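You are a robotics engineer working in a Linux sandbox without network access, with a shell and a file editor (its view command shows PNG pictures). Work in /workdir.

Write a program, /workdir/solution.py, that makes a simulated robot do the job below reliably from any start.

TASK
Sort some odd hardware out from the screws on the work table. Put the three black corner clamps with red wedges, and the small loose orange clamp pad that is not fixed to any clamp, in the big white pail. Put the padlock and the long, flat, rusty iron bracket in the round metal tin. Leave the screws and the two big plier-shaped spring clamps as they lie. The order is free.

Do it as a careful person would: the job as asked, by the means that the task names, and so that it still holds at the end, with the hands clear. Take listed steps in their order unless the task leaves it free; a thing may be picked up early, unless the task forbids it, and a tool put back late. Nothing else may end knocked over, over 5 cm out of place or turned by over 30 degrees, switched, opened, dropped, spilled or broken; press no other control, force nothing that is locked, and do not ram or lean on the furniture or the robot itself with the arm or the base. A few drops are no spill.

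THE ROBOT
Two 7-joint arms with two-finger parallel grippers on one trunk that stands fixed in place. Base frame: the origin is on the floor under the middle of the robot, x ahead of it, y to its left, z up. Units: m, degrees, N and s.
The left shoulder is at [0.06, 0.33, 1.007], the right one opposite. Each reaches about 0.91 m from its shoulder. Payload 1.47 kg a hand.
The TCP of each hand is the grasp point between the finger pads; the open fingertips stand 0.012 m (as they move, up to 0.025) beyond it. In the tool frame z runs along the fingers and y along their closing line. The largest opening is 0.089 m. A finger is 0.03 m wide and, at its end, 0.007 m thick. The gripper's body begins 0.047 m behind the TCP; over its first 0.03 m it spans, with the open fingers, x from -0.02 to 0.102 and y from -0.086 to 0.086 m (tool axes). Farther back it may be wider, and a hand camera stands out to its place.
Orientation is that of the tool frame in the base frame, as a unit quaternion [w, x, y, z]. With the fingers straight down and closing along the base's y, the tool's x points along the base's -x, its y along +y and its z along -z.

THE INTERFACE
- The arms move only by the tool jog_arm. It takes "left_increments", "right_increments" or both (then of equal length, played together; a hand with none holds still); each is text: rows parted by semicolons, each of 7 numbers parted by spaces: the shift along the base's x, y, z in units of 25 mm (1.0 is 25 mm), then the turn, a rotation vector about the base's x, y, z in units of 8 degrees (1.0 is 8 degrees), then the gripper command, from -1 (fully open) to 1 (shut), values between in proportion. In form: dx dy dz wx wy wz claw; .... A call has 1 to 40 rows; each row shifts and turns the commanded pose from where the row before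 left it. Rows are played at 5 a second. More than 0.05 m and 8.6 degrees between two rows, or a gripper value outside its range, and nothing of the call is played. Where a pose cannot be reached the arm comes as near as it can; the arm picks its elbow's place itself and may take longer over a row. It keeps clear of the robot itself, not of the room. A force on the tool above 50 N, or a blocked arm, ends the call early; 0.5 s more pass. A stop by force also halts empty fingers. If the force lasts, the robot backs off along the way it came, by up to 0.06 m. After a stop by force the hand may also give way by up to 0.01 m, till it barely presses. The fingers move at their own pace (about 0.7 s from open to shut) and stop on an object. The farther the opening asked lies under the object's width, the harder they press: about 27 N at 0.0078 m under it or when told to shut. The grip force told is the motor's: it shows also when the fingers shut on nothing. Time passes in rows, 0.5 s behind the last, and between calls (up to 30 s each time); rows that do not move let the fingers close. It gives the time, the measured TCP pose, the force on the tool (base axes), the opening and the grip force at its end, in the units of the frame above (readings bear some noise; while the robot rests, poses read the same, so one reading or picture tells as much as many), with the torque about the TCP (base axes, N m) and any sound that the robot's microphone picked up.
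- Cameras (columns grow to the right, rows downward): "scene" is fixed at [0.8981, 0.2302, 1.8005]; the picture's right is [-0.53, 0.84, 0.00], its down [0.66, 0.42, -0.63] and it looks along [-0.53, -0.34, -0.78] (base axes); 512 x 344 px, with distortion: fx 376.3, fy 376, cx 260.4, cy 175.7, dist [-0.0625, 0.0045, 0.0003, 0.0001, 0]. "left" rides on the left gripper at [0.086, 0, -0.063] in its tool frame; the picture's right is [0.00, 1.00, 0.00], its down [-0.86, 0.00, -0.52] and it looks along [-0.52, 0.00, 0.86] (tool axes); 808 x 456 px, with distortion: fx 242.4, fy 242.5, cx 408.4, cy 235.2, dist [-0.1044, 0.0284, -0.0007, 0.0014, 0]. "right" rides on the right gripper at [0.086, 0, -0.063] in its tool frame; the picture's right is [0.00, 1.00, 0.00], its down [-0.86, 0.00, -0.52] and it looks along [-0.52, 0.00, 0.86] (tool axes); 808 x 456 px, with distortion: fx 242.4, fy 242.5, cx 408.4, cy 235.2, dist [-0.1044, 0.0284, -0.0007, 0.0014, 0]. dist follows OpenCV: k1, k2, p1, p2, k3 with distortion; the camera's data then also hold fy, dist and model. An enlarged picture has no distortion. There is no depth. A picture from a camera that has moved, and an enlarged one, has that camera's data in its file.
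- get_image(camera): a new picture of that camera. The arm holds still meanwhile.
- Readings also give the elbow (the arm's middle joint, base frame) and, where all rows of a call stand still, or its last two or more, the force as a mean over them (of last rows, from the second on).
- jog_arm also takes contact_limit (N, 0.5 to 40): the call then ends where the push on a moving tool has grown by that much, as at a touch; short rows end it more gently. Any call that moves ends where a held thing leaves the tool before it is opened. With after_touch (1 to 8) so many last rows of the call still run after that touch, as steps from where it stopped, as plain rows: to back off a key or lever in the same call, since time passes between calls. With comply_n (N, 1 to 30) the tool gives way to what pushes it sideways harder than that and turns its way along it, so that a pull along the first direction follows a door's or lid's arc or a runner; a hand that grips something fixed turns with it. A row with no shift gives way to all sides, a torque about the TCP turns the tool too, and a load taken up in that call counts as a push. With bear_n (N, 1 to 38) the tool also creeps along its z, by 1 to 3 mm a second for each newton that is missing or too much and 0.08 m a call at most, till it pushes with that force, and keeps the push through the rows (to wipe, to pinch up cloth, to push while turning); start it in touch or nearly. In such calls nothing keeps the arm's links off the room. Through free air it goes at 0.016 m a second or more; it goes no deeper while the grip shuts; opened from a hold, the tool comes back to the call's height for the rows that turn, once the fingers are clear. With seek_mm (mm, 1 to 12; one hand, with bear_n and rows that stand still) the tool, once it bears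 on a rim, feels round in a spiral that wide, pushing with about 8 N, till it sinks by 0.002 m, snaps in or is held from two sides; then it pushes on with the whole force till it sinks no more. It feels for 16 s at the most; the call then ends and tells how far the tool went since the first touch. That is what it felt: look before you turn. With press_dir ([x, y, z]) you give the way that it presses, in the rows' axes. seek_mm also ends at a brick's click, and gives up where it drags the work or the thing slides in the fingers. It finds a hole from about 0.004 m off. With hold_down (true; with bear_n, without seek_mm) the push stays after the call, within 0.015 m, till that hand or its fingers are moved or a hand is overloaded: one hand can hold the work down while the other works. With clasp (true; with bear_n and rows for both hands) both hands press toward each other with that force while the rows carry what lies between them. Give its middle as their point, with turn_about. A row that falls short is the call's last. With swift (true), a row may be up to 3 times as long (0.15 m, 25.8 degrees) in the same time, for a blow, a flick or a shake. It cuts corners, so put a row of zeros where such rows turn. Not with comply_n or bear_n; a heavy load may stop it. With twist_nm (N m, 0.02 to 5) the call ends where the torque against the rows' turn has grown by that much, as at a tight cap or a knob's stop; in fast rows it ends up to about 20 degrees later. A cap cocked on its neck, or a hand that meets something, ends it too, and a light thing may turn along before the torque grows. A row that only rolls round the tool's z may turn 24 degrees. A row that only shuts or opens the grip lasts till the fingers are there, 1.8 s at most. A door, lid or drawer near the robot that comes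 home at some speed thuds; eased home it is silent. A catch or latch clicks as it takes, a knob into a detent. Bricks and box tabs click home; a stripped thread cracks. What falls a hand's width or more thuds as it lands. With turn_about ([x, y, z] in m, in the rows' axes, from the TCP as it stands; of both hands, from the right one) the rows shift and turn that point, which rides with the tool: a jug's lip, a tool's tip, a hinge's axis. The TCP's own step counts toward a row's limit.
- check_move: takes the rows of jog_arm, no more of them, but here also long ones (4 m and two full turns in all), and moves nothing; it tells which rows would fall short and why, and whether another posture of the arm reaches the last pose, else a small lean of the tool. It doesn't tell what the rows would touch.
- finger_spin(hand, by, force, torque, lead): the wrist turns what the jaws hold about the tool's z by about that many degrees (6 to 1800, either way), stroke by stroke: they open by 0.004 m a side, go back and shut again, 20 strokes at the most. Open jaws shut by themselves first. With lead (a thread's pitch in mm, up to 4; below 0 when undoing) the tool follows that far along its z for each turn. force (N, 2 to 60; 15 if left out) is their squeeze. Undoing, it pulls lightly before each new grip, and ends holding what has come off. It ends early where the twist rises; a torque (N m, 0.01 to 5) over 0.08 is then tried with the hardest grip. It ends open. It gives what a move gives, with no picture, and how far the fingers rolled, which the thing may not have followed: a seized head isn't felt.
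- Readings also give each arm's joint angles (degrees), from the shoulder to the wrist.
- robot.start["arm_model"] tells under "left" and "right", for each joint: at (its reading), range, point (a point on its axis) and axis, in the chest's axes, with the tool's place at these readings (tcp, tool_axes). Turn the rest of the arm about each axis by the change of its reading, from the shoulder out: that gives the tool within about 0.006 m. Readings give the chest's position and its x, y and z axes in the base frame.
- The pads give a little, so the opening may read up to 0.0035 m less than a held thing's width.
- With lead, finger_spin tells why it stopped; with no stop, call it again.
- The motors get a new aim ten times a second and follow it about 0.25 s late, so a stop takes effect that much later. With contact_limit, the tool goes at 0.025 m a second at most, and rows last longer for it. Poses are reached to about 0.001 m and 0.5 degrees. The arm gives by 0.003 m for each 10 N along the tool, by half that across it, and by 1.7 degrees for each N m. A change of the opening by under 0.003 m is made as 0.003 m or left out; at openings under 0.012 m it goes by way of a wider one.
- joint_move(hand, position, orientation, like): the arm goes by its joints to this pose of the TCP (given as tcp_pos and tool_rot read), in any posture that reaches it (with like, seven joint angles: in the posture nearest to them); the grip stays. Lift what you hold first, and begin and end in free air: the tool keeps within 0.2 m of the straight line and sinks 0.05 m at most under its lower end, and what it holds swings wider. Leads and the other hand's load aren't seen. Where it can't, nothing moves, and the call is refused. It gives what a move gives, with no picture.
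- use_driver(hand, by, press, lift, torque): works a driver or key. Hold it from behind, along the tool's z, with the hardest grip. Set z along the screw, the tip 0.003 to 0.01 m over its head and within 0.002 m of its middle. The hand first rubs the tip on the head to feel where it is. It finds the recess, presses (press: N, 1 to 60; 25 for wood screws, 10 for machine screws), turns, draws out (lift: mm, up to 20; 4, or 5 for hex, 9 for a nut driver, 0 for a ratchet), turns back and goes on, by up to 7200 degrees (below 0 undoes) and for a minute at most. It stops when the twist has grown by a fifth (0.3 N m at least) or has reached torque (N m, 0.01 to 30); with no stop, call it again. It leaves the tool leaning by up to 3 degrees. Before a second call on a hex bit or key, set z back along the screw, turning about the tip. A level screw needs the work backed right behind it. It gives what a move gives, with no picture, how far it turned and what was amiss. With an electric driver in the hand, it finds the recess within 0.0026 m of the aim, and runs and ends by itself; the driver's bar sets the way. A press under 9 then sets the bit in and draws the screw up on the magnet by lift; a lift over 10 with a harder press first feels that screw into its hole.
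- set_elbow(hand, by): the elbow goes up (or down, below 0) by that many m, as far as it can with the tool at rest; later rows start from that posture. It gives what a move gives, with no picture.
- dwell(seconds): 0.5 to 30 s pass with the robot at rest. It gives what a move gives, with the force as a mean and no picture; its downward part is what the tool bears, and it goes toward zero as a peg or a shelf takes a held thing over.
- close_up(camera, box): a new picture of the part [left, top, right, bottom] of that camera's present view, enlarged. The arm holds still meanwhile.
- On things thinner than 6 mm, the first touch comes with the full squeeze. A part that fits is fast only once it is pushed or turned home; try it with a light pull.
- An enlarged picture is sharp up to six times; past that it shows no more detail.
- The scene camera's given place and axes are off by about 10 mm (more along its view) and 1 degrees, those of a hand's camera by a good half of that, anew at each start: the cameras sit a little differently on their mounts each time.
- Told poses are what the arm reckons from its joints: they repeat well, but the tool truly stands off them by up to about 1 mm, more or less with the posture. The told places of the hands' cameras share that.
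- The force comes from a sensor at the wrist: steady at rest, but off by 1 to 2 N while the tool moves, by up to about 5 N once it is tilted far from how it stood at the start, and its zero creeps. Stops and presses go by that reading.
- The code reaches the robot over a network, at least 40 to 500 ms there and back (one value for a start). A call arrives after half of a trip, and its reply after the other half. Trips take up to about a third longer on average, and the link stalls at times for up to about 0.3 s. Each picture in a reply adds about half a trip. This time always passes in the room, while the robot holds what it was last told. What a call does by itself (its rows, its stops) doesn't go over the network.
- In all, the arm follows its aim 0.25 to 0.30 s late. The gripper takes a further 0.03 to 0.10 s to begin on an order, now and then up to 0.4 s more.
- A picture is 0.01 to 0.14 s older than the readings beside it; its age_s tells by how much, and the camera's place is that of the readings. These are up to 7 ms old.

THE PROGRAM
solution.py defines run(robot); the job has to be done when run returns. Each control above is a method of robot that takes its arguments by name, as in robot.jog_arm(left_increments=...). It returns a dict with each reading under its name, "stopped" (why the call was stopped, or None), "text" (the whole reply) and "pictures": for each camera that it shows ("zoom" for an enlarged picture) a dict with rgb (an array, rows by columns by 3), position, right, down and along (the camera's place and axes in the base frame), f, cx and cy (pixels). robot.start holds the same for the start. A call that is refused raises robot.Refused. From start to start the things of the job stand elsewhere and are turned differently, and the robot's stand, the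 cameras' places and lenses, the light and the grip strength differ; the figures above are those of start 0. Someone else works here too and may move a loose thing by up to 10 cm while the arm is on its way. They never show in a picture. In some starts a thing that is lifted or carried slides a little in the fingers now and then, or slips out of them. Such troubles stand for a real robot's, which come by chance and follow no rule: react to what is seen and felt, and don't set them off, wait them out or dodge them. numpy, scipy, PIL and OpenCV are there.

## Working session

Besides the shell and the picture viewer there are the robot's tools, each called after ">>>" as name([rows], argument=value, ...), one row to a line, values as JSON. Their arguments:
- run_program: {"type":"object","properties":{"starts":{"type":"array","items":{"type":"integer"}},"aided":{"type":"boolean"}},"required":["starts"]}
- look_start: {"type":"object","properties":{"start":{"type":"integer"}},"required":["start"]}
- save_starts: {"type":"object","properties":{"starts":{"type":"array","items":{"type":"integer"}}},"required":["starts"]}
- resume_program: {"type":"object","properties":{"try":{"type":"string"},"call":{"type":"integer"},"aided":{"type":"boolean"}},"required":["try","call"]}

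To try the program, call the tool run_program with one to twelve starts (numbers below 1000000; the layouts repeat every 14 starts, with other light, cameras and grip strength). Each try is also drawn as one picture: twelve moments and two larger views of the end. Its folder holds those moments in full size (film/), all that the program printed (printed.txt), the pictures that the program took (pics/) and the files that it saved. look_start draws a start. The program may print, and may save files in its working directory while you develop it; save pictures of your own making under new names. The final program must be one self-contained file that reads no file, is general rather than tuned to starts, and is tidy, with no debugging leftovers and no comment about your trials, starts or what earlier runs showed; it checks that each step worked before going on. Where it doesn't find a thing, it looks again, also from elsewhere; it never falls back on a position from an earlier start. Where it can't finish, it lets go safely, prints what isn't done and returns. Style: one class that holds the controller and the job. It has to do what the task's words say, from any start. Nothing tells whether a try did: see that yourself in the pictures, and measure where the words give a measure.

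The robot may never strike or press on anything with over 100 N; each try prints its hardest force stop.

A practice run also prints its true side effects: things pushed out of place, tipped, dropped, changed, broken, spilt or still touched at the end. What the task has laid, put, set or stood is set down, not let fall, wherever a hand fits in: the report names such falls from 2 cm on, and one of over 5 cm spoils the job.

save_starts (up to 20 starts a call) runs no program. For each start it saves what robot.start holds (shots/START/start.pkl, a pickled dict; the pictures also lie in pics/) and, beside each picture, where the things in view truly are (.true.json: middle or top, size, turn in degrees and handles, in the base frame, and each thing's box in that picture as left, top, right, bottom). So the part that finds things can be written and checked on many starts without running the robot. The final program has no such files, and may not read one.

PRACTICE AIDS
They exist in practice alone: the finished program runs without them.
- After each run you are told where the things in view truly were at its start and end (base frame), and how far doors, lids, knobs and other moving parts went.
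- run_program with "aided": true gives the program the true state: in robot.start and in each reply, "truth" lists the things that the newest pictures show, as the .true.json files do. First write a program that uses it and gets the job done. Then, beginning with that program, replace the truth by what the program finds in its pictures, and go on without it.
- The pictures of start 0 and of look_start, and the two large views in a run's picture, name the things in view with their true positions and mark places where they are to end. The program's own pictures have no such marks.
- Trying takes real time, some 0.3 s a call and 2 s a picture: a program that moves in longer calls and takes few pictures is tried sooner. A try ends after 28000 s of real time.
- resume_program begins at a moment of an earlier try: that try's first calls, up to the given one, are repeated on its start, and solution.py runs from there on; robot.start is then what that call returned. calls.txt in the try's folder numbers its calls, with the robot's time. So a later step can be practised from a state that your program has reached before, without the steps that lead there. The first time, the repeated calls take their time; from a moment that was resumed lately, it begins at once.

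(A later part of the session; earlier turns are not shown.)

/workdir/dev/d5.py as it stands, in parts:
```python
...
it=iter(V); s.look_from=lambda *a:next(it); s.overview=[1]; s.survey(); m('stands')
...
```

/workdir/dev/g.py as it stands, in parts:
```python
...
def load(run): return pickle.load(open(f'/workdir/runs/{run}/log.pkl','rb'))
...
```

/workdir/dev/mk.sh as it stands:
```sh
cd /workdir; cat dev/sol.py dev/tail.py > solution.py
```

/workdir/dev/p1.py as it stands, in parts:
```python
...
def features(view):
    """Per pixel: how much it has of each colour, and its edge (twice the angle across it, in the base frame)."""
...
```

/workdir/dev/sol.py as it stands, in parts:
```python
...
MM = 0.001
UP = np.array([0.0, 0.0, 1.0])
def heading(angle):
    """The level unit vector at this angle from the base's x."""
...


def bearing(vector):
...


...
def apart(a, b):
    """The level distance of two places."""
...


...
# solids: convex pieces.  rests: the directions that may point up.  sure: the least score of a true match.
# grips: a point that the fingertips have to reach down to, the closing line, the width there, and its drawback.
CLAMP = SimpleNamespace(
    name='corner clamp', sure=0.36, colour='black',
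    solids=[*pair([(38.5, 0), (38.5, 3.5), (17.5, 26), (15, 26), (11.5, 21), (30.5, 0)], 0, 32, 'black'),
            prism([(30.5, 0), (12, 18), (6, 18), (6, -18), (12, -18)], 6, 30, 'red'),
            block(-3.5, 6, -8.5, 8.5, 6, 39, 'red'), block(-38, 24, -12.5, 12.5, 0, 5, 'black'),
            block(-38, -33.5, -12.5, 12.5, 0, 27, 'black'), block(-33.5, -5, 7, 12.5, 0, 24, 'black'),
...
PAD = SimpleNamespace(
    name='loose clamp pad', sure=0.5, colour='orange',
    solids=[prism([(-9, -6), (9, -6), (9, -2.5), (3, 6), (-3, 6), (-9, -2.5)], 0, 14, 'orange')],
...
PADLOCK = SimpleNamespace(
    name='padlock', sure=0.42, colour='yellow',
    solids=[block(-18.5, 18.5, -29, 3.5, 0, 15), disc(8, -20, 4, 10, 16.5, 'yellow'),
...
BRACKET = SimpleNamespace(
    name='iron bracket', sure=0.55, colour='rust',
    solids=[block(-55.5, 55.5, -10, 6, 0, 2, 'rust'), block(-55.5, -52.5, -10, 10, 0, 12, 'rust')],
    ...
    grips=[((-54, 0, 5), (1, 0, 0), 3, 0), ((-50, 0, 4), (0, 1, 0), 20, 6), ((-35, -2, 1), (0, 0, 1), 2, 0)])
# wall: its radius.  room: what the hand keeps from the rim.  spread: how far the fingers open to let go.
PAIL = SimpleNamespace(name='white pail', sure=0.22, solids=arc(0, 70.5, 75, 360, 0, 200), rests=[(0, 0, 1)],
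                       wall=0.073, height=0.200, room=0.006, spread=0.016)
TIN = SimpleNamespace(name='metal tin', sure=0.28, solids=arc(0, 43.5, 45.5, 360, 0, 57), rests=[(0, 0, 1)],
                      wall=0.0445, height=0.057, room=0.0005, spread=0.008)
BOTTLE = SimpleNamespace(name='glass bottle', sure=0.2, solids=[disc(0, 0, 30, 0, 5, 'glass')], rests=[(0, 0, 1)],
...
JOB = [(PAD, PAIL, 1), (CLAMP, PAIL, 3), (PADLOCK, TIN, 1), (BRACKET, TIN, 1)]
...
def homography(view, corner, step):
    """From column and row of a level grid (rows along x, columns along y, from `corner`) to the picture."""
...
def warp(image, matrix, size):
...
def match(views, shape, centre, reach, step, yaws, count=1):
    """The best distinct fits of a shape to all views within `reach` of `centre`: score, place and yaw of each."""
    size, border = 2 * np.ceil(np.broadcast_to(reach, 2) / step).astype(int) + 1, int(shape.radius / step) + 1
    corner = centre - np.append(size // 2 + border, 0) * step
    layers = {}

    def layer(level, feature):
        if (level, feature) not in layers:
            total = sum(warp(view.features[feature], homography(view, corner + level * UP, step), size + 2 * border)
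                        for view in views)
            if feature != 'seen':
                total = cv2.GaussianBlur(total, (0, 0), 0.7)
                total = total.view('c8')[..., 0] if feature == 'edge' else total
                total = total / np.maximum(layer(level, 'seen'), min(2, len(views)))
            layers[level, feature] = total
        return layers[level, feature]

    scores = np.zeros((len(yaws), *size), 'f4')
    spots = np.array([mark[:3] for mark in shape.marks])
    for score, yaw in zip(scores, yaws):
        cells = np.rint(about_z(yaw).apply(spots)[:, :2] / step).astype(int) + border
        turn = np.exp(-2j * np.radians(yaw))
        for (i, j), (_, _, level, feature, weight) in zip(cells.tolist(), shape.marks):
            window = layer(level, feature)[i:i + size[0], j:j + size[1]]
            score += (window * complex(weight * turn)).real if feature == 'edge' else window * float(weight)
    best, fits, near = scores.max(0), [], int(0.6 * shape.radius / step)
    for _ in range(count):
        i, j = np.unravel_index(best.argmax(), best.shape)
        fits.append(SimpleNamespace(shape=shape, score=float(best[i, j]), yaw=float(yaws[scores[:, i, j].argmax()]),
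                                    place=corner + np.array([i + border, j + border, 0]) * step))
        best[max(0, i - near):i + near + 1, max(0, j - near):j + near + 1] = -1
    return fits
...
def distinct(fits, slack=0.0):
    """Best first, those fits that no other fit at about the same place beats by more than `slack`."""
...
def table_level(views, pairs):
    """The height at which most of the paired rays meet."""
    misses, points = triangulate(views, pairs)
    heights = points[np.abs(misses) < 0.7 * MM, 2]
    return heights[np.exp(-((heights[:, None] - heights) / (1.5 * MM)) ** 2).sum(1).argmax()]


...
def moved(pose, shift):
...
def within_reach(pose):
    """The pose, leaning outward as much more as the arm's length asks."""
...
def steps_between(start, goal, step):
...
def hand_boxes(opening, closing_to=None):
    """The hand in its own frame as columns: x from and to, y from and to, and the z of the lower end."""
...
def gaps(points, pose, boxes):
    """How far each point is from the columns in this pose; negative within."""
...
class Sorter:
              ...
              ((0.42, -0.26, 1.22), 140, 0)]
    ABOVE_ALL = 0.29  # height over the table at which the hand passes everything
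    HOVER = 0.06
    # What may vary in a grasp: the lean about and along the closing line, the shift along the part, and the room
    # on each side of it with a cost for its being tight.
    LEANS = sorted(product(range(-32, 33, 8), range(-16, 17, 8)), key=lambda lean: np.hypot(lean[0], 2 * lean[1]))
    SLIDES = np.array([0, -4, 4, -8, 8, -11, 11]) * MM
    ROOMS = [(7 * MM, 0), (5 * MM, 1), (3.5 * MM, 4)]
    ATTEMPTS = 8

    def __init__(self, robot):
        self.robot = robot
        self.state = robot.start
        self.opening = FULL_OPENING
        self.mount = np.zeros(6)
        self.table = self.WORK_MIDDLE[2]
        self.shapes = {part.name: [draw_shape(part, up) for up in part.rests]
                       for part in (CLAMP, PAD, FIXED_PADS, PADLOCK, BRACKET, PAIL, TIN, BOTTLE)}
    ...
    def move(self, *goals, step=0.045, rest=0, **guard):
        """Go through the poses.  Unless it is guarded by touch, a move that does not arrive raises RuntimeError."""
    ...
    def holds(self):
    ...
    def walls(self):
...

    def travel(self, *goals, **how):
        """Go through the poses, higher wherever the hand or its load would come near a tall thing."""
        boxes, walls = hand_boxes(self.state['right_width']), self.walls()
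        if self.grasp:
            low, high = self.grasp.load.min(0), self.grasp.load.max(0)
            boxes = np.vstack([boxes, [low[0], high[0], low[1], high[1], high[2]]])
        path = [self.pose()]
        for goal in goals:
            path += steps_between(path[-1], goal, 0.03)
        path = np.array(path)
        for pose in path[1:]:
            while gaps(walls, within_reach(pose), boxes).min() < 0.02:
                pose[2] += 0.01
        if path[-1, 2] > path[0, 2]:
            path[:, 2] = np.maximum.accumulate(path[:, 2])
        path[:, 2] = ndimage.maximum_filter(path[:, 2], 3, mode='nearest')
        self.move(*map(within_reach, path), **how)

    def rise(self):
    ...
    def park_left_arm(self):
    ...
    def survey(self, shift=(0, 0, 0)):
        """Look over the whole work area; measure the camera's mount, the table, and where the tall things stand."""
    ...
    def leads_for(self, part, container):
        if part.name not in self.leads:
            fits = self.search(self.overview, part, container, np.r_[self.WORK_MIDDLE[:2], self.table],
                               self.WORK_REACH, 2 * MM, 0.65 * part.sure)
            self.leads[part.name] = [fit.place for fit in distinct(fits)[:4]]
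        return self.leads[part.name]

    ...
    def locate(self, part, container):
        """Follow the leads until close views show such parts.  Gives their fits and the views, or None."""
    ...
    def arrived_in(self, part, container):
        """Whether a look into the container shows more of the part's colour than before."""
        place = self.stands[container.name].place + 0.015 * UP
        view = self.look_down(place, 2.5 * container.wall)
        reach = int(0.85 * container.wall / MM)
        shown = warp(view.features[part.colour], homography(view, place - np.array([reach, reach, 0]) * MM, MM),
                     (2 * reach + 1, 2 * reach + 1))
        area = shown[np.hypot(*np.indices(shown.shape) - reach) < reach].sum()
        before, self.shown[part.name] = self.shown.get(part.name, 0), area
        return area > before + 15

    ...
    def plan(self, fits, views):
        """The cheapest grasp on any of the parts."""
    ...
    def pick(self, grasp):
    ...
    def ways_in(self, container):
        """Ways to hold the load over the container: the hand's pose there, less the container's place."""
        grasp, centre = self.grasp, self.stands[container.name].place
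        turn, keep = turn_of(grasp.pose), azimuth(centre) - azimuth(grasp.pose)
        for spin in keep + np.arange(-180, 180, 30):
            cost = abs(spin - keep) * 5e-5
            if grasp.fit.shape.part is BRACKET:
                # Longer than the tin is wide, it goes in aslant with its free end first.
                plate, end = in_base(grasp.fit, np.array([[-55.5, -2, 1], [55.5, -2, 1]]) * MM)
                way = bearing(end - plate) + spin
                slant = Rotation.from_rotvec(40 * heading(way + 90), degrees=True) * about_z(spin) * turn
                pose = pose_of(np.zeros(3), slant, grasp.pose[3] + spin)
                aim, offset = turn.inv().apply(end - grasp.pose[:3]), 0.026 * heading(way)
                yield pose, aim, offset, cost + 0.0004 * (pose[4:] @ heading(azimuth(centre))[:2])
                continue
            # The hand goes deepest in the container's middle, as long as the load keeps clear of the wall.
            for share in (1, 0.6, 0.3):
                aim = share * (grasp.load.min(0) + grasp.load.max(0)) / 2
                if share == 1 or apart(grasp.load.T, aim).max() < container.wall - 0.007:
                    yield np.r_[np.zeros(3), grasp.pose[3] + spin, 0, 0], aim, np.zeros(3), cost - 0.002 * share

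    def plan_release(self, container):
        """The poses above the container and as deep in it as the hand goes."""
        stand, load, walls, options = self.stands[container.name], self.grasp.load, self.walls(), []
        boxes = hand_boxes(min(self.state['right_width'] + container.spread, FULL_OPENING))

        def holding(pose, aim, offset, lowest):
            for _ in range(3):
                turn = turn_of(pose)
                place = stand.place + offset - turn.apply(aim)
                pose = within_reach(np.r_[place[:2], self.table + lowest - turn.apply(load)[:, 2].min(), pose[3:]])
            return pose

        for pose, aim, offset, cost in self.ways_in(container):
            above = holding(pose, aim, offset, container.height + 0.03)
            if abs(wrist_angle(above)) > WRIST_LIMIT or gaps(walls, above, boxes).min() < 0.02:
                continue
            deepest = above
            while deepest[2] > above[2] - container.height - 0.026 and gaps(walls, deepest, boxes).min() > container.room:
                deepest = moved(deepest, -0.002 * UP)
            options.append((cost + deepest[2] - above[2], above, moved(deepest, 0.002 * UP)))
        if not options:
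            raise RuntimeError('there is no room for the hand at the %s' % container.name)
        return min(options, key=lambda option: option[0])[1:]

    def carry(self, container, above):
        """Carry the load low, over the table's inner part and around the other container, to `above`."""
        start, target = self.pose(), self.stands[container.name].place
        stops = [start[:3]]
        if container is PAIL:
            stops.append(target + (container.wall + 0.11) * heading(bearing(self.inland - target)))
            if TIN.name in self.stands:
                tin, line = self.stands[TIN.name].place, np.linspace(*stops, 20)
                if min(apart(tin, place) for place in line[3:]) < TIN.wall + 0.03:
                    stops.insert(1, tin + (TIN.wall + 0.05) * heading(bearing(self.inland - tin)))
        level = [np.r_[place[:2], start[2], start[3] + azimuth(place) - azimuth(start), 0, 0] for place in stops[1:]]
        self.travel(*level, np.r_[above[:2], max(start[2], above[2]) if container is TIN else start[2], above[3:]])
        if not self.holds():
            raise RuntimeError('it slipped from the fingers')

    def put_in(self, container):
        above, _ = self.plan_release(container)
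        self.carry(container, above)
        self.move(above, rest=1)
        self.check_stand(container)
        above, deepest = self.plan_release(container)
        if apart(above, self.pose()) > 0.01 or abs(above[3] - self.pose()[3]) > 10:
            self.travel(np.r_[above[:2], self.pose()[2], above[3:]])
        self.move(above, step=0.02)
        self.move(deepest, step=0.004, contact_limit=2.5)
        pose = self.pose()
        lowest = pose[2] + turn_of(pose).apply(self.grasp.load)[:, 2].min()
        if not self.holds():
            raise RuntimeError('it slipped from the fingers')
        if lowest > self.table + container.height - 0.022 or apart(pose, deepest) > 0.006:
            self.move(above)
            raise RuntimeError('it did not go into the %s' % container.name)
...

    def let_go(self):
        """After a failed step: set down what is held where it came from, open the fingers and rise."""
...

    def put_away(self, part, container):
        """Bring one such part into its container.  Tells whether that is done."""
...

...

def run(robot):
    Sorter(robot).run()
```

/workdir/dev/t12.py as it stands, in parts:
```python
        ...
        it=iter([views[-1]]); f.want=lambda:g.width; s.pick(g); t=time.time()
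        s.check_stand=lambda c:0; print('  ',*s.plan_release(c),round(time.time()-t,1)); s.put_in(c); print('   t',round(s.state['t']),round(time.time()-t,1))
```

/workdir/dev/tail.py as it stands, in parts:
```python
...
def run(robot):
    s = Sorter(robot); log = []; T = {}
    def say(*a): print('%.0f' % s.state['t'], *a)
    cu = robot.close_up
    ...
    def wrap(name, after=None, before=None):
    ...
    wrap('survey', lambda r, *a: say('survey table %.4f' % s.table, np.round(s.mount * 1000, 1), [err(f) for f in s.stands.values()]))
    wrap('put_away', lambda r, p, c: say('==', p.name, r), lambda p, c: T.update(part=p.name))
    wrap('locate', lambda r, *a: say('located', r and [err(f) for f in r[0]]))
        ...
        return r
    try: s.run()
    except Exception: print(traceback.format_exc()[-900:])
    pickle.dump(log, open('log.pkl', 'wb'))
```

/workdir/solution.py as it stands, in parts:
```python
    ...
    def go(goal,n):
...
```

```bash
cd /workdir/dev; python3 - <<'E'
s=open('sol.py').read()
# --- memory
a=s.index("    layers = {}\n\n    def layer(level, feature):"); b=s.index("    scores = np.zeros((len(yaws), *size), 'f4')")
s=s[:a]+'''
    def total(level, feature):
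        return sum(warp(view.features[feature], homography(view, corner + level * UP, step), size + 2 * border)
                   for view in views)

    seen = {level: np.maximum(total(level, 'seen'), min(2, len(views))) for level in {mark[2] for mark in shape.marks}}
    layers = {}
    for level, feature in {mark[2:4] for mark in shape.marks}:
        layer = cv2.GaussianBlur(total(level, feature), (0, 0), 0.7)
        layers[level, feature] = (layer.view('c8')[..., 0] if feature == 'edge' else layer) / seen[level]
'''+s[b:]
s=s.replace("window = layer(level, feature)[i:","window = layers[level, feature][i:").replace("0) * step\n\n\n    def total","0) * step\n\n    def total")
s=s.replace("""    return heights[np.exp(-((heights[:, None] - heights) / (1.5 * MM)) ** 2).sum(1).argmax()]""","""    return max(heights, key=lambda height: np.exp(-((heights - height) / (1.5 * MM)) ** 2).sum())""")
# --- leads
s=s.replace("""            self.leads[part.name] = [fit.place for fit in distinct(fits)[:4]]
""","""            fits = distinct(fits)[:4]
            self.leads[part.name] = [fit.place for fit in fits if fit.score > 0.75 * fits[0].score]
""")
# --- arrival
s=s.replace("return area > before + 15","return area > before + part.shows")
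s=s.replace("name='corner clamp', sure=0.36, colour='black',","name='corner clamp', sure=0.36, colour='black', shows=400,")
s=s.replace("sure=0.5, colour='orange',","sure=0.5, colour='orange', shows=20,").replace("sure=0.42, colour='yellow',","sure=0.42, colour='yellow', shows=15,").replace("sure=0.55, colour='rust',","sure=0.55, colour='rust', shows=300,")
s=s.replace("""# grips: a point that""","""# shows: the least area of its colour by which a look into the container tells that it has arrived.
# grips: a point that""")
# --- carry
a=s.index("    def carry(self, container, above):"); b=s.index("    def put_in(self, container):")
s=s[:a]+'''    def carry(self, container, above):
        """Carry the load to `above`, low and over the table's inner part, so that a slip does little harm."""
        start, target = self.pose(), self.stands[container.name].place
        if container is TIN:
            self.travel(np.r_[above[:2], max(start[2], above[2]), above[3:]])
            return
        foot = np.r_[above[:2], start[2], above[3:]]
        while not all(self.is_clear(pose) for pose in np.linspace(foot, np.r_[foot[:2], above[2:]], 6)):
            foot = moved(foot, 0.005 * heading(bearing(self.inland - target)))
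        stops = [foot]
        if TIN.name in self.stands:
            tin = self.stands[TIN.name].place
            if min(apart(tin, pose) for pose in np.linspace(start, foot, 20)[3:]) < TIN.wall + 0.03:
                beside = tin + (TIN.wall + 0.05) * heading(bearing(self.inland - tin))
                stops.insert(0, np.r_[beside[:2], start[2], (start[3:] + foot[3:]) / 2])
        self.travel(*stops)
        self.move(np.r_[foot[:2], above[2:]], above)

'''+s[b:]
a=s.index("    def travel(self, *goals, **how):"); b=s.index("        if path[-1, 2] > path[0, 2]:")
s=s[:a]+'''    def is_clear(self, pose):
        """Whether the hand and its load keep their distance from the tall things in this pose."""
        boxes = hand_boxes(self.state['right_width'])
        if self.grasp:
            low, high = self.grasp.load.min(0), self.grasp.load.max(0)
            boxes = np.vstack([boxes, [low[0], high[0], low[1], high[1], high[2]]])
        return gaps(self.walls(), within_reach(pose), boxes).min() > 0.018

    def travel(self, *goals, **how):
        """Go through the poses, higher wherever the hand or its load would come near a tall thing."""
        path = [self.pose()]
        for goal in goals:
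            path += steps_between(path[-1], goal, 0.03)
        path = np.array(path)
        for pose in path[1:]:
            while not self.is_clear(pose):
                pose[2] += 0.01
'''+s[b:]
s=s.replace("""        self.carry(container, above)
        self.move(above, rest=1)
""","""        self.carry(container, above)
        self.move(above, rest=1)
        if not self.holds():
            raise RuntimeError('it slipped from the fingers')
""")
s=s.replace("above = holding(pose, aim, offset, container.height + 0.03)","above = holding(pose, aim, offset, container.height + container.over)")
s=s.replace("""            while deepest[2] > above[2] - container.height - 0.026 and gaps(walls, deepest, boxes).min() > container.room:
""","""            floor = above[2] - container.over - container.height + 0.004
            while deepest[2] > floor and gaps(walls, deepest, boxes).min() > container.room:
""")
s=s.replace("room=0.006, spread=0.016","over=0.045, room=0.006, spread=0.016").replace("room=0.0005, spread=0.008","over=0.030, room=0.0005, spread=0.008")
s=s.replace("# wall: its radius.  room: what the hand keeps from the rim.  spread: how far the fingers open to let go.","# wall: its radius.  over, room: what the load and the hand keep from the rim.  spread: the opening to let go.")
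s=s.replace("""            cost = abs(spin - keep) * 5e-5
""","""            cost = abs(spin - keep) * 5e-5
            if container is PAIL:
                # With the camera trailing, the hand gets nearest to the wall before it has to rise.
                cost += 0.015 * heading(grasp.pose[3] + spin) @ heading(bearing(self.inland - centre))
""")
# --- job
a=s.index("    def put_away(self, part, container):"); b=s.index("def run(robot):\n    Sorter")
s=s[:a]+'''    def fetch(self, part, container, fits, views):
        """Try to bring one of these parts in.  Tells whether it left the hand over the container."""
        leads = self.leads[part.name]
        try:
            grasp = self.plan(fits, views)
            self.pick(grasp)
            leads[:] = [lead for lead in leads if apart(lead, grasp.fit.place) > 0.02]
            self.put_in(container)
            return True
        except (RuntimeError, self.robot.Refused) as trouble:
            print('%s: %s' % (part.name, trouble))
            carried, lost, place = self.grasp, self.grasp and not self.holds(), self.pose()
            if carried:
                leads.insert(0, np.r_[place[:2], self.table] if lost else carried.fit.place)
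            self.let_go()
            return lost and apart(place, self.stands[container.name].place) < container.wall + 0.05

    def put_away(self, part, container, count):
        """Bring so many such parts into their container.  Gives how many are still missing there."""
        arrived = hidden = surveys = 0
        for _ in range(count + self.SPARE_TRIES):
            try:
                found = container.name in self.stands and self.locate(part, container)
                if found:
                    surveys = 0
                    if self.fetch(part, container, *found):
                        seen = self.arrived_in(part, container)
                        arrived, hidden = arrived + seen, hidden + (not seen)
                elif surveys < 2:
                    self.survey(np.array([0.04, 0.04, 0.02]) * surveys)
                    surveys += 1
                else:
                    # What was let go over the container and is nowhere on the table lies hidden in it.
                    return max(0, count - arrived - hidden)
            except (RuntimeError, self.robot.Refused) as trouble:
                print('looking for the %s: %s' % (part.name, trouble))
                self.let_go()
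            if arrived == count:
                break
        return count - arrived

    def run(self):
        self.park_left_arm()
        self.survey()
        if PAIL.name in self.stands:
            self.inland = np.mean(self.leads_for(CLAMP, PAIL)[:3] or [self.WORK_MIDDLE], 0)
        missing = [(self.put_away(part, container, count), part.name, container.name) for part, container, count in JOB]
        for entry in missing:
            if entry[0]:
                print('not done: %d x %s missing in the %s' % entry)
        if not any(count for count, _, _ in missing):
            print('all sorted')


'''+s[b:]
s=s.replace("    ATTEMPTS = 8\n","    SPARE_TRIES = 8\n")
open('sol.py','w').write(s)
t=open('tail.py').read()
t=t.replace("lambda r, p, c: say('==', p.name, r), lambda p, c: T.update(part=p.name)","lambda r, p, c, n: say('==', p.name, r), lambda p, c, n: T.update(part=p.name)")
t=t.replace("    try: s.run()\n","    wrap('carry', lambda r, c, a: say('carried', np.round(a, 3).tolist(), J()))\n    try: s.run()\n")
# keep the tool's reply short: details go to a file
t=t.replace("    def say(*a): print('%.0f' % s.state['t'], *a)","    F = open('detail.txt', 'w')\n    def say(*a):\n        print('%.0f' % s.state['t'], *a, file=F, flush=True)\n        if a[0] in ('JUMP', 'MOVE') or 'touch' in a[0]: print('%.0f' % s.state['t'], *a)")
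open('tail.py','w').write(t)
E
sed -n '/^def match/,/^def refine/p' sol.py; python3 d5.py; cat >> t12.py <<'E'
E
sed -i 's/        s.check_stand=lambda c:0;/        mv=S.Sorter.move; s.check_stand=lambda c:0;/' t12.py; python3 t12.py 011_start2; bash mk.sh
```

```text
def match(views, shape, centre, reach, step, yaws, count=1):
    """The best distinct fits of a shape to all views within `reach` of `centre`: score, place and yaw of each."""
    size, border = 2 * np.ceil(np.broadcast_to(reach, 2) / step).astype(int) + 1, int(shape.radius / step) + 1
    corner = centre - np.append(size // 2 + border, 0) * step

    def total(level, feature):
        return sum(warp(view.features[feature], homography(view, corner + level * UP, step), size + 2 * border)
                   for view in views)

    seen = {level: np.maximum(total(level, 'seen'), min(2, len(views))) for level in {mark[2] for mark in shape.marks}}
    layers = {}
    for level, feature in {mark[2:4] for mark in shape.marks}:
        layer = cv2.GaussianBlur(total(level, feature), (0, 0), 0.7)
        layers[level, feature] = (layer.view('c8')[..., 0] if feature == 'edge' else layer) / seen[level]
    scores = np.zeros((len(yaws), *size), 'f4')
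    spots = np.array([mark[:3] for mark in shape.marks])
    for score, yaw in zip(scores, yaws):
        cells = np.rint(about_z(yaw).apply(spots)[:, :2] / step).astype(int) + border
        turn = np.exp(-2j * np.radians(yaw))
        for (i, j), (_, _, level, feature, weight) in zip(cells.tolist(), shape.marks):
            window = layers[level, feature][i:i + size[0], j:j + size[1]]
            score += (window * complex(weight * turn)).real if feature == 'edge' else window * float(weight)
    best, fits, near = scores.max(0), [], int(0.6 * shape.radius / step)
    for _ in range(count):
        i, j = np.unravel_index(best.argmax(), best.shape)
        fits.append(SimpleNamespace(shape=shape, score=float(best[i, j]), yaw=float(yaws[scores[:, i, j].argmax()]),
                                    place=corner + np.array([i + border, j + border, 0]) * step))
        best[max(0, i - near):i + near + 1, max(0, j - near):j + near + 1] = -1
    return fits


def refine(views, fit, reach=0.003):
def matched_rays(views, centre, reach, step):
    """Spots near the table that two views show: the two views' numbers and the rays in their cameras' axes."""
    size = (2 * np.broadcast_to(reach, 2) / step).astype(int)
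    corner = centre - np.append(size / 2 * step, 0)
    sift, found, pairs = cv2.SIFT_create(3000, contrastThreshold=0.02), [], []
    for view in views:
        matrix = homography(view, corner, step)
        grey = cv2.cvtColor(warp(view.rgb, matrix, size), cv2.COLOR_RGB2GRAY)
        inside = cv2.erode(warp(view.features['seen'], matrix, size).astype('u1'), np.ones((9, 9)))
        upright = {key.pt: cv2.KeyPoint(*key.pt, key.size, 0, octave=key.octave)
                   for key in sift.detect(grey, inside) if key.size < 12}
        keys, looks = sift.compute(grey, list(upright.values()))
        spots = corner + step * np.array([(key.pt[1], key.pt[0], 0) for key in keys]).reshape(-1, 3)
        rays = (spots - view.place) @ view.axes
        found.append((spots, rays / np.linalg.norm(rays, axis=1)[:, None], looks))
    for i, (spots_i, rays_i, looks_i) in enumerate(found):
        for j, (spots_j, rays_j, looks_j) in enumerate(found[:i]):
            if min(len(spots_i), len(spots_j)) < 2:
                continue
            for best, second in cv2.BFMatcher().knnMatch(looks_i, looks_j, 2):
                a, b = best.queryIdx, best.trainIdx
                if best.distance < 0.7 * second.distance and apart(spots_i[a], spots_j[b]) < 0.05:
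                    pairs.append((i, j, rays_i[a], rays_j[b]))
    return [np.array(column) for column in zip(*pairs)]


def triangulate(views, pairs):
    """By how much each pair of rays misses, and where they meet."""
    i, j, ray_i, ray_j = pairs
    places, axes = np.array([view.place for view in views]), np.array([view.axes for view in views])
    a, b = np.einsum('nij,nj->ni', axes[i], ray_i), np.einsum('nij,nj->ni', axes[j], ray_j)
    base, normal = places[j] - places[i], np.cross(a, b)
    square = (normal ** 2).sum(1)
    depth = (np.cross(base, b) * normal).sum(1) / square
    return (base * normal).sum(1) / np.sqrt(square), places[i] + a * depth[:, None]


def adjust(views, pairs, mounts, spread):
    """Correct the views so that the paired rays meet.  `mounts` turns the unknowns into one mount for each view."""
    def residuals(unknowns, scale):
        for view, mount in zip(views, mounts(unknowns * spread)):
            correct(view, mount)
        misses = triangulate(views, pairs)[0] / scale
        return np.r_[0.4 * np.sign(misses) * np.sqrt(np.log1p(misses ** 2)), unknowns]

    unknowns = np.zeros(len(spread))
    for scale in (5 * MM, 1.5 * MM, 0.5 * MM):
        unknowns = least_squares(residuals, unknowns, args=(scale,)).x
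    residuals(unknowns, MM)
    return unknowns * spread


def table_level(views, pairs):
    """The height at which most of the paired rays meet."""
    misses, points = triangulate(views, pairs)
    heights = points[np.abs(misses) < 0.7 * MM, 2]
    return max(heights, key=lambda height: np.exp(-((heights - height) / (1.5 * MM)) ** 2).sum())


def raised_points(views, table):
    """Points above the table, by stereo along the edges in the last view."""
    *others, main = views
    levels, costs = table + np.arange(-4, 64, 1.5) * MM, []
    for level in levels:
        back = np.linalg.inv(homography(main, level * UP, 1.0))
        seen = [warp(view.detail, homography(view, level * UP, 1.0) @ back, main.rgb.shape) for view in others]
        misses = sum(np.minimum(np.abs(main.detail - image) @ np.ones(3, 'f4'), 0.36) for image in seen)
        costs.append(cv2.GaussianBlur(misses, (0, 0), 2.5)[::2, ::2])
    costs = np.array(costs)
    best = costs.argmin(0)
    rival = np.where(np.abs(np.arange(len(levels))[:, None, None] - best) > 3, costs, np.inf).min(0)
    on_edge = main.sharp > np.maximum(0.35, 0.8 * ndimage.maximum_filter(main.sharp, 7))
    rows, columns = np.nonzero((costs.min(0) < 0.8 * rival) & on_edge[::2, ::2] & (levels[best] > table + 4 * MM))
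    rays = np.stack([2 * columns, 2 * rows, np.ones(len(rows))], -1) @ (main.axes @ np.linalg.inv(main.lens)).T
    points = main.place + rays * ((levels[best[rows, columns]] - main.place[2]) / rays[:, 2])[:, None]
    return points[cKDTree(points).query_ball_point(points, 3 * MM, return_length=True) >= 5]


def thinned(points, cell=2 * MM):
    return points[np.unique(np.floor(points / cell), axis=0, return_index=True)[1]]


# ---------------------------------------------------------------- the hand and the arm
# A pose is x, y, z of the TCP, the yaw, and the lean of the fingers toward x and y.

SHOULDER = np.array([0.06, -0.33, 1.007])
FINGERS_DOWN = Rotation.from_quat([0, 1, 0, 0])
CAMERA_ON_HAND = np.array([0.086, 0.0, -0.063])
FULL_OPENING = 0.089
WRIST_LIMIT = 155


def turn_of(pose):
    return Rotation.from_rotvec([pose[5], -pose[4], 0], degrees=True) * about_z(pose[3]) * FINGERS_DOWN


def pose_of(place, turn, near_yaw):
    fingers = turn.apply(UP)
    lean = np.degrees(np.arccos(min(1.0, -fingers[2]))) * heading(bearing(fingers))[:2]
    level = Rotation.from_rotvec([lean[1], -lean[0], 0], degrees=True).inv() * turn
    return np.r_[place, near_yaw + wrapped(bearing(-level.apply(heading(0))) - near_yaw), lean]


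def moved(pose, shift):
    return pose + np.append(shift, np.zeros(3))


def drawn_back(pose, by):
    return moved(pose, -by * turn_of(pose).apply(UP))


def azimuth(place):
    return bearing(place[:2] - SHOULDER[:2])


def wrist_angle(pose):
    """About what the last joint reads in this pose."""
    return azimuth(pose) - pose[3] - 180


def within_reach(pose):
    """The pose, leaning outward as much more as the arm's length asks."""
    for extra in range(50):
        leaning = np.r_[pose[:4], pose[4:] + extra * heading(azimuth(pose))[:2]]
        fingers = turn_of(leaning).apply(UP)
        wrist = pose[:3] - 0.247 * fingers - SHOULDER
        if np.hypot(wrist @ fingers, np.linalg.norm(np.cross(wrist, fingers)) - 0.076) < 0.635:
            break
    return leaning


def steps_between(start, goal, step):
    count = max(np.linalg.norm((goal - start)[:3]) / step, (abs(goal[3] - start[3]) + apart(goal[4:], start[4:])) / 8)
    return list(np.linspace(start, goal, int(count) + 2)[1:])


def fingertip(opening):
    """How far the fingertips stand beyond the TCP; they swing on links."""
    return np.sqrt(0.055 ** 2 - (opening / 2 - 0.009) ** 2) - 0.030


def hand_boxes(opening, closing_to=None):
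    """The hand in its own frame as columns: x from and to, y from and to, and the z of the lower end."""
    inner, outer = (opening if closing_to is None else closing_to) / 2, opening / 2
    tip, back = fingertip(2 * inner), fingertip(opening)
    finger = [(-0.015, 0.015, inner, outer + 0.007, tip), (-0.009, 0.009, outer, outer + 0.013, back - 0.009),
              (-0.009, 0.009, outer, outer + 0.018, back - 0.034), (-0.015, 0.015, outer, outer + 0.030, back - 0.043),
              (-0.019, 0.019, outer, outer + 0.041, back - 0.050), (-0.019, 0.019, 0, outer + 0.052, back - 0.059)]
    body = [(-0.037, 0.037, -0.051, 0.051, -0.047), (-0.055, 0.0, -0.02, 0.02, -0.080),
            (0.0, 0.11, -0.025, 0.025, -0.060), (-0.065, 0.065, -0.065, 0.065, -0.140)]
    return np.array(finger + [(x0, x1, -y1, -y0, z) for x0, x1, y0, y1, z in finger] + body)


def gaps(points, pose, boxes):
    """How far each point is from the columns in this pose; negative within."""
    x, y, z = ((points - pose[:3]) @ turn_of(pose).as_matrix()).T[..., None]
    x0, x1, y0, y1, end = boxes.T
    return np.maximum(np.maximum(np.maximum(x0 - x, x - x1), np.maximum(y0 - y, y - y1)), z - end).min(1)


# ---------------------------------------------------------------- the job

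class Sorter:
    # The part of the table in front of the arm, at the height that is assumed until it has been measured.
    WORK_MIDDLE, WORK_REACH = np.array([0.60, -0.09, 0.80]), (0.28, 0.38)
    # Survey viewpoints: the camera's place, the wrist's angle and the outward lean.
    SURVEY = [((0.42, -0.14, 1.27), -140, 0), ((0.52, 0.10, 1.30), -60, 0), ((0.46, 0.00, 1.29), 0, 35),
              ((0.68, -0.12, 1.20), 0, 0), ((0.54, -0.26, 1.22), 10, 35), ((0.58, -0.34, 1.25), 80, 0),
              ((0.42, -0.26, 1.22), 140, 0)]
    ABOVE_ALL = 0.29  # height over the table at which the hand passes everything
    HOVER = 0.06
    # What may vary in a grasp: the lean about and along the closing line, the shift along the part, and the room
    # on each side of it with a cost for its being tight.
    LEANS = sorted(product(range(-32, 33, 8), range(-16, 17, 8)), key=lambda lean: np.hypot(lean[0], 2 * lean[1]))
    SLIDES = np.array([0, -4, 4, -8, 8, -11, 11]) * MM
    ROOMS = [(7 * MM, 0), (5 * MM, 1), (3.5 * MM, 4)]
    SPARE_TRIES = 8

    def __init__(self, robot):
        self.robot = robot
        self.state = robot.start
        self.opening = FULL_OPENING
        self.mount = np.zeros(6)
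        self.table = self.WORK_MIDDLE[2]
        self.shapes = {part.name: [draw_shape(part, up) for up in part.rests]
                       for part in (CLAMP, PAD, FIXED_PADS, PADLOCK, BRACKET, PAIL, TIN, BOTTLE)}
        self.overview = []  # the views of the last survey
        self.stands = {}  # where the pail, the tin and the bottle stand
        self.leads = {}  # for each kind of part, the places worth a close look
        self.inland = self.WORK_MIDDLE  # a place well within the table's edges
        self.shown = {}  # how much of each part's colour its container showed last
        self.failed = []  # grasps that came to nothing
        self.grasp = None  # the grasp at hand, from the fingers' descent until they let go

    # ------------------------------------------------------------ moving

    def pose(self):
        place, (w, x, y, z) = np.array(self.state['right_tcp_pos']), self.state['right_tool_rot']
        return pose_of(place, Rotation.from_quat([x, y, z, w]),
                       azimuth(place) - 180 - self.state['right_joint angles'][6])

    def play(self, path, **guard):
        """Send the steps between these poses to the arm, with the fingers at their present opening."""
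        rows, claw = [], np.clip(1 - 2 * self.opening / FULL_OPENING, -1, 1)
        for a, b in zip(path, path[1:]):
            turn = (turn_of(b) * turn_of(a).inv()).as_rotvec(degrees=True)
            rows.append(' '.join('%.5f' % value for value in (*(b - a)[:3] / 0.025, *turn / 8, claw)))
        for first in range(0, len(rows), 40):
            self.state = self.robot.jog_arm(right_increments=';'.join(rows[first:first + 40]), **guard)
            if self.state['stopped']:
                break

    def move(self, *goals, step=0.045, rest=0, **guard):
        """Go through the poses.  Unless it is guarded by touch, a move that does not arrive raises RuntimeError."""
        path = [self.pose()]
        for goal in goals:
            path += steps_between(path[-1], goal, step)
        self.play(path + [path[-1]] * rest, **guard)
        miss = np.abs(self.pose() - path[-1])
        if not guard and (self.state['stopped'] or miss[:3].max() > 0.006 or miss[3:].max() > 4):
            raise RuntimeError(self.state['stopped'] or 'the arm fell short')

    def set_fingers(self, opening):
        self.opening = opening
        self.play([self.pose()] * 2)

    def holds(self):
        return self.opening == 0 and self.state['right_width'] > 0.001

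    def walls(self):
        return np.vstack([wall_of(stand) for stand in self.stands.values()] or [np.zeros((1, 3))])

    def is_clear(self, pose):
        """Whether the hand and its load keep their distance from the tall things in this pose."""
        boxes = hand_boxes(self.state['right_width'])
        if self.grasp:
            low, high = self.grasp.load.min(0), self.grasp.load.max(0)
            boxes = np.vstack([boxes, [low[0], high[0], low[1], high[1], high[2]]])
        return gaps(self.walls(), within_reach(pose), boxes).min() > 0.018

    def travel(self, *goals, **how):
        """Go through the poses, higher wherever the hand or its load would come near a tall thing."""
        path = [self.pose()]
        for goal in goals:
            path += steps_between(path[-1], goal, 0.03)
        path = np.array(path)
        for pose in path[1:]:
            while not self.is_clear(pose):
                pose[2] += 0.01
        if path[-1, 2] > path[0, 2]:
            path[:, 2] = np.maximum.accumulate(path[:, 2])
        path[:, 2] = ndimage.maximum_filter(path[:, 2], 3, mode='nearest')
        self.move(*map(within_reach, path), **how)

    def rise(self):
        pose = self.pose()
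        if pose[2] < self.table + self.ABOVE_ALL - 0.01:
            self.move(within_reach(np.r_[pose[:2], self.table + self.ABOVE_ALL, pose[3:]]))

    def tidy_elbow(self):
        """Keep the elbow over the arm: swung aside, it leads the shoulder to the end of its range."""
        aside = (self.state['right_elbow'] - SHOULDER) @ heading(azimuth(drawn_back(self.pose(), 0.247)) + 90)
< truncated lines 295-467 >
... room, FULL_OPENING)
            if gaps(own, pose, hand_boxes(opening)).min() < 1.5 * MM:
                continue
            near = np.clip(1 - gaps(clutter, pose, hand_boxes(opening, width)) / (4 * MM), 0, 1.5)
            cost = (near ** 2).sum() + risk + (slide / (7 * MM)) ** 2 + abs(wrist_angle(pose)) / 300
            cost += (depths[-1] - depth) / (8 * MM) + (min(depth, 0) / (2 * MM)) ** 2
            cost += 12 * sum(apart(pose, other.pose) < 0.006 and abs(wrapped(2 * (pose[3] - other.pose[3]))) < 30
                             for other in self.failed)
            yield SimpleNamespace(fit=fit, pose=pose, width=width, opening=opening, cost=cost, missed=False)

    def grasps_on(self, fit, clutter):
        """All ways to grip one part."""
        clutter = clutter[cKDTree(surface_of(fit)[:, :2]).query(clutter[:, :2])[0] > 5.5 * MM]
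        clutter = clutter[apart(clutter.T, fit.place) < 0.12]
        for point, line, width, drawback in fit.shape.part.grips:
            point, line = in_base(fit, np.array(point) * MM), (about_z(fit.yaw) * fit.shape.tip).apply(line)
            for yaw in bearing(line) + np.arange(-630, 360, 180):
                if abs(line[2]) < 0.15 and abs(wrist_angle(np.r_[point, yaw])) < WRIST_LIMIT:
                    for stance, awkward in islice(self.stances(point, yaw, width * MM), 3):
                        for grasp in self.grasps_at(fit, stance, width * MM, clutter):
                            grasp.cost += drawback + awkward
                            yield grasp

    def plan(self, fits, views):
        """The cheapest grasp on any of the parts."""
        seen, grasps = raised_points(views, self.table), []
        for fit in fits:
            if apart(fit.place, views[-1].place) < 0.07:
                others = [surface_of(other) for other in fits if other is not fit]
                grasps += self.grasps_on(fit, thinned(np.vstack([seen] + others)))
        for grasp in sorted(grasps, key=lambda grasp: grasp.cost):
            if self.has_way(grasp.pose, grasp.opening):
                return grasp
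        raise RuntimeError('there is no room for the hand')

    def pick(self, grasp):
        fit = grasp.fit
        way = self.way_down(grasp.pose)
        self.opening = grasp.opening
        self.move(way[0])
        self.tidy_elbow()
        self.move(*way[1:], rest=1)
        again = refine([self.picture(fit.place + 0.01 * UP, 2.4 * fit.shape.radius)], fit, 0.008)
        across = heading(grasp.pose[3] + 90)
        off = (again.place - fit.place) @ across
        if again.score < 0.5 * fit.score or abs(off) > 0.004 or apart(again.place, fit.place) > 0.007:
            raise RuntimeError('it is no longer where it was seen')
        fit.place, grasp.pose = fit.place + off * across, moved(grasp.pose, off * across)
        corners = in_base(fit, np.vstack([solid for solid, _ in fit.shape.part.solids]))
        self.failed.append(grasp)
        self.move(drawn_back(grasp.pose, self.HOVER), step=0.01)
        self.move(grasp.pose, step=0.005, contact_limit=4)
        if self.state['stopped']:
            if self.pose()[2] > grasp.pose[2] + 0.003:
                raise RuntimeError('the fingers met something on the way down')
            self.move(drawn_back(self.pose(), 0.0015))
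        grasp.pose = self.pose()
        grasp.load = turn_of(grasp.pose).inv().apply(corners - grasp.pose[:3])
        self.set_fingers(0)
        if not self.holds() or not -0.006 < self.state['right_width'] - grasp.width < 0.004:
            grasp.missed = True
            self.set_fingers(grasp.opening)
            raise RuntimeError('the fingers did not close on it as planned')
        self.grasp = grasp
        self.move(within_reach(drawn_back(grasp.pose, 0.075)), step=0.02)
        if not self.holds():
            raise RuntimeError('it slipped from the fingers')
        self.failed.pop()

    # ------------------------------------------------------------ putting down

    def ways_in(self, container):
        """Ways to hold the load over the container: the hand's pose there, less the container's place."""
        grasp, centre = self.grasp, self.stands[container.name].place
        turn, keep = turn_of(grasp.pose), azimuth(centre) - azimuth(grasp.pose)
        for spin in keep + np.arange(-180, 180, 30):
            cost = abs(spin - keep) * 5e-5
            if container is PAIL:
                # With the camera trailing, the hand gets nearest to the wall before it has to rise.
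                cost += 0.015 * heading(grasp.pose[3] + spin) @ heading(bearing(self.inland - centre))
            if grasp.fit.shape.part is BRACKET:
                # Longer than the tin is wide, it goes in aslant with its free end first.
                plate, end = in_base(grasp.fit, np.array([[-55.5, -2, 1], [55.5, -2, 1]]) * MM)
                way = bearing(end - plate) + spin
                slant = Rotation.from_rotvec(40 * heading(way + 90), degrees=True) * about_z(spin) * turn
                pose = pose_of(np.zeros(3), slant, grasp.pose[3] + spin)
                aim, offset = turn.inv().apply(end - grasp.pose[:3]), 0.026 * heading(way)
                yield pose, aim, offset, cost + 0.0004 * (pose[4:] @ heading(azimuth(centre))[:2])
                continue
            # The hand goes deepest in the container's middle, as long as the load keeps clear of the wall.
            for share in (1, 0.6, 0.3):
                aim = share * (grasp.load.min(0) + grasp.load.max(0)) / 2
                if share == 1 or apart(grasp.load.T, aim).max() < container.wall - 0.007:
                    yield np.r_[np.zeros(3), grasp.pose[3] + spin, 0, 0], aim, np.zeros(3), cost - 0.002 * share

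    def plan_release(self, container):
        """The poses above the container and as deep in it as the hand goes."""
        stand, load, walls, options = self.stands[container.name], self.grasp.load, self.walls(), []
        boxes = hand_boxes(min(self.state['right_width'] + container.spread, FULL_OPENING))

        def holding(pose, aim, offset, lowest):
            for _ in range(3):
                turn = turn_of(pose)
                place = stand.place + offset - turn.apply(aim)
                pose = within_reach(np.r_[place[:2], self.table + lowest - turn.apply(load)[:, 2].min(), pose[3:]])
            return pose

        for pose, aim, offset, cost in self.ways_in(container):
            above = holding(pose, aim, offset, container.height + container.over)
            if abs(wrist_angle(above)) > WRIST_LIMIT or gaps(walls, above, boxes).min() < 0.02:
                continue
            deepest = above
            floor = above[2] - container.over - container.height + 0.004
            while deepest[2] > floor and gaps(walls, deepest, boxes).min() > container.room:
                deepest = moved(deepest, -0.002 * UP)
            options.append((cost + deepest[2] - above[2], above, moved(deepest, 0.002 * UP)))
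        if not options:
            raise RuntimeError('there is no room for the hand at the %s' % container.name)
        return min(options, key=lambda option: option[0])[1:]

    def carry(self, container, above):
        """Carry the load to `above`, low and over the table's inner part, so that a slip does little harm."""
        start, target = self.pose(), self.stands[container.name].place
        if container is TIN:
            self.travel(np.r_[above[:2], max(start[2], above[2]), above[3:]])
            return
        foot = np.r_[above[:2], start[2], above[3:]]
        while not all(self.is_clear(pose) for pose in np.linspace(foot, np.r_[foot[:2], above[2:]], 6)):
            foot = moved(foot, 0.005 * heading(bearing(self.inland - target)))
        stops = [foot]
        if TIN.name in self.stands:
            tin = self.stands[TIN.name].place
            if min(apart(tin, pose) for pose in np.linspace(start, foot, 20)[3:]) < TIN.wall + 0.03:
                beside = tin + (TIN.wall + 0.05) * heading(bearing(self.inland - tin))
                stops.insert(0, np.r_[beside[:2], start[2], (start[3:] + foot[3:]) / 2])
        self.travel(*stops)
        self.move(np.r_[foot[:2], above[2:]], above)

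    def put_in(self, container):
        above, _ = self.plan_release(container)
        self.carry(container, above)
        self.move(above, rest=1)
        if not self.holds():
            raise RuntimeError('it slipped from the fingers')
        self.check_stand(container)
        above, deepest = self.plan_release(container)
        if apart(above, self.pose()) > 0.01 or abs(above[3] - self.pose()[3]) > 10:
            self.travel(np.r_[above[:2], self.pose()[2], above[3:]])
        self.move(above, step=0.02)
        self.move(deepest, step=0.004, contact_limit=2.5)
        pose = self.pose()
        lowest = pose[2] + turn_of(pose).apply(self.grasp.load)[:, 2].min()
        if not self.holds():
            raise RuntimeError('it slipped from the fingers')
        if lowest > self.table + container.height - 0.022 or apart(pose, deepest) > 0.006:
            self.move(above)
            raise RuntimeError('it did not go into the %s' % container.name)
        if self.state['stopped']:
            self.move(moved(pose, 0.0015 * UP))
        self.grasp = None
        self.set_fingers(self.state['right_width'] + container.spread)
        back = drawn_back(self.pose(), 0.03)
        self.move(back, moved(back, 0.04 * UP), step=0.015)

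    def let_go(self):
        """After a failed step: set down what is held where it came from, open the fingers and rise."""
        try:
            if self.grasp and self.holds():
                above = within_reach(drawn_back(self.grasp.pose, 0.075))
                self.travel(np.r_[above[:2], max(above[2], self.pose()[2]), above[3:]])
                self.move(above)
                self.move(self.grasp.pose, step=0.005, contact_limit=3)
        except (RuntimeError, self.robot.Refused) as trouble:
            print('could not take it back:', trouble)
        if self.opening == 0:
            self.set_fingers(self.state['right_width'] + 0.01)
        self.grasp = None
        if self.pose()[2] < self.table + 0.08:
            self.move(drawn_back(self.pose(), self.HOVER), contact_limit=20)
        pose = self.pose()
        self.move(within_reach(np.r_[pose[:2], max(pose[2], self.table + self.ABOVE_ALL), pose[3:]]), contact_limit=20)
        self.untwist()

    # ------------------------------------------------------------ the job itself

    def fetch(self, part, container, fits, views):
        """Try to bring one of these parts in.  Tells whether it left the hand over the container."""
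        leads = self.leads[part.name]
        try:
            grasp = self.plan(fits, views)
            self.pick(grasp)
            leads[:] = [lead for lead in leads if apart(lead, grasp.fit.place) > 0.02]
            self.put_in(container)
            return True
        except (RuntimeError, self.robot.Refused) as trouble:
            print('%s: %s' % (part.name, trouble))
            carried, lost, place = self.grasp, self.grasp and not self.holds(), self.pose()
            if carried:
                leads.insert(0, np.r_[place[:2], self.table] if lost else carried.fit.place)
            self.let_go()
            return lost and apart(place, self.stands[container.name].place) < container.wall + 0.05

    def put_away(self, part, container, count):
        """Bring so many such parts into their container.  Gives how many are still missing there."""
        arrived = hidden = surveys = 0
        for _ in range(count + self.SPARE_TRIES):
            try:
                found = container.name in self.stands and self.locate(part, container)
                if found:
                    surveys = 0
                    if self.fetch(part, container, *found):
                        seen = self.arrived_in(part, container)
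                        arrived, hidden = arrived + seen, hidden + (not seen)
                elif surveys < 2:
                    self.survey(np.array([0.04, 0.04, 0.02]) * surveys)
                    surveys += 1
                else:
                    # What was let go over the container and is nowhere on the table lies hidden in it.
                    return max(0, count - arrived - hidden)
            except (RuntimeError, self.robot.Refused) as trouble:
                print('looking for the %s: %s' % (part.name, trouble))
                self.let_go()
            if arrived == count:
                break
        return count - arrived

    def run(self):
        self.park_left_arm()
        self.survey()
        if PAIL.name in self.stands:
            self.inland = np.mean(self.leads_for(CLAMP, PAIL)[:3] or [self.WORK_MIDDLE], 0)
        missing = [(self.put_away(part, container, count), part.name, container.name) for part, container, count in JOB]
        for entry in missing:
            if entry[0]:
                print('not done: %d x %s missing in the %s' % entry)
        if not any(count for count, _, _ in missing):
            print('all sorted')


def run(robot):
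    Sorter(robot).run()
start 93 MB 0.5
load 128 MB 0.5
shapes 152 MB 0.8
views 335 MB 1.3
rays 1778 406 MB 3.4
adjust 406 MB 3.5
0.8003647629734744
level 406 MB 3.5
stands 406 MB 3.7
loose clamp pad 406 MB 7.3
corner clamp 406 MB 18.8
padlock 406 MB 21.5
iron bracket 406 MB 26.0
inspect 432 MB 26.5
fits 432 MB 27.8
plan 543 MB 29.2
011_start2 survey 1.1 0.7988406367075549 [(0.35, array([0.434, 0.136, 0.799])), (0.59, array([ 0.418, -0.17 ,  0.799])), (0.36, array([ 0.732, -0.2  ,  0.799]))]
loose clamp pad [[0.428, -0.304]] 3.0
   [(0.82, 144.0)] cost 1.2 w 0.018 open 0.032 [   0.428   -0.304    0.828 -126.       0.       0.   ] 0.6 0.4
   [   0.435    0.134    1.073 -228.807    0.       0.   ] [   0.435    0.134    0.971 -228.807    0.       0.   ] 0.3
   t 55 0.9
padlock [[0.6439999999999999, -0.30400000000000005], [0.8520000000000001, 0.17200000000000004], [0.8619999999999999, 0.06999999999999995], [0.8440000000000001, 0.20799999999999996]] 2.2
   [(0.72, 52.0)] cost 4.6 w 0.038 open 0.052 [   0.651   -0.311    0.828 -218.       0.       0.   ] 0.5 0.3
   [   0.424   -0.172    0.915 -195.744    0.       0.   ] [   0.424   -0.172    0.837 -195.744    0.       0.   ] 0.2
   t 88 0.6
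iron bracket [[0.46399999999999997, -0.030000000000000027]] 3.8
   [(0.84, 192.0)] cost 0.4 w 0.003 open 0.017 [   0.517   -0.018    0.828 -258.       0.       0.   ] 0.9 0.3
   [   0.384   -0.15     0.979 -118.209  -35.249   18.907] [   0.384   -0.15     0.897 -118.209  -35.249   18.907] 0.1
   t 125 0.2
corner clamp [[0.6439999999999999, -0.11000000000000004], [0.596, -0.138], [0.578, -0.194]] 0.0
   [(0.64, 107.0), (0.63, 300.0), (0.59, 177.0)] cost 1.5 w 0.052 open 0.066 [   0.563   -0.195    0.84  -183.       0.       0.   ] 1.6 1.3
   [   0.432    0.14     1.085 -236.811    0.       0.   ] [   0.432    0.14     0.975 -236.811    0.       0.   ] 0.3
   t 161 0.9
```

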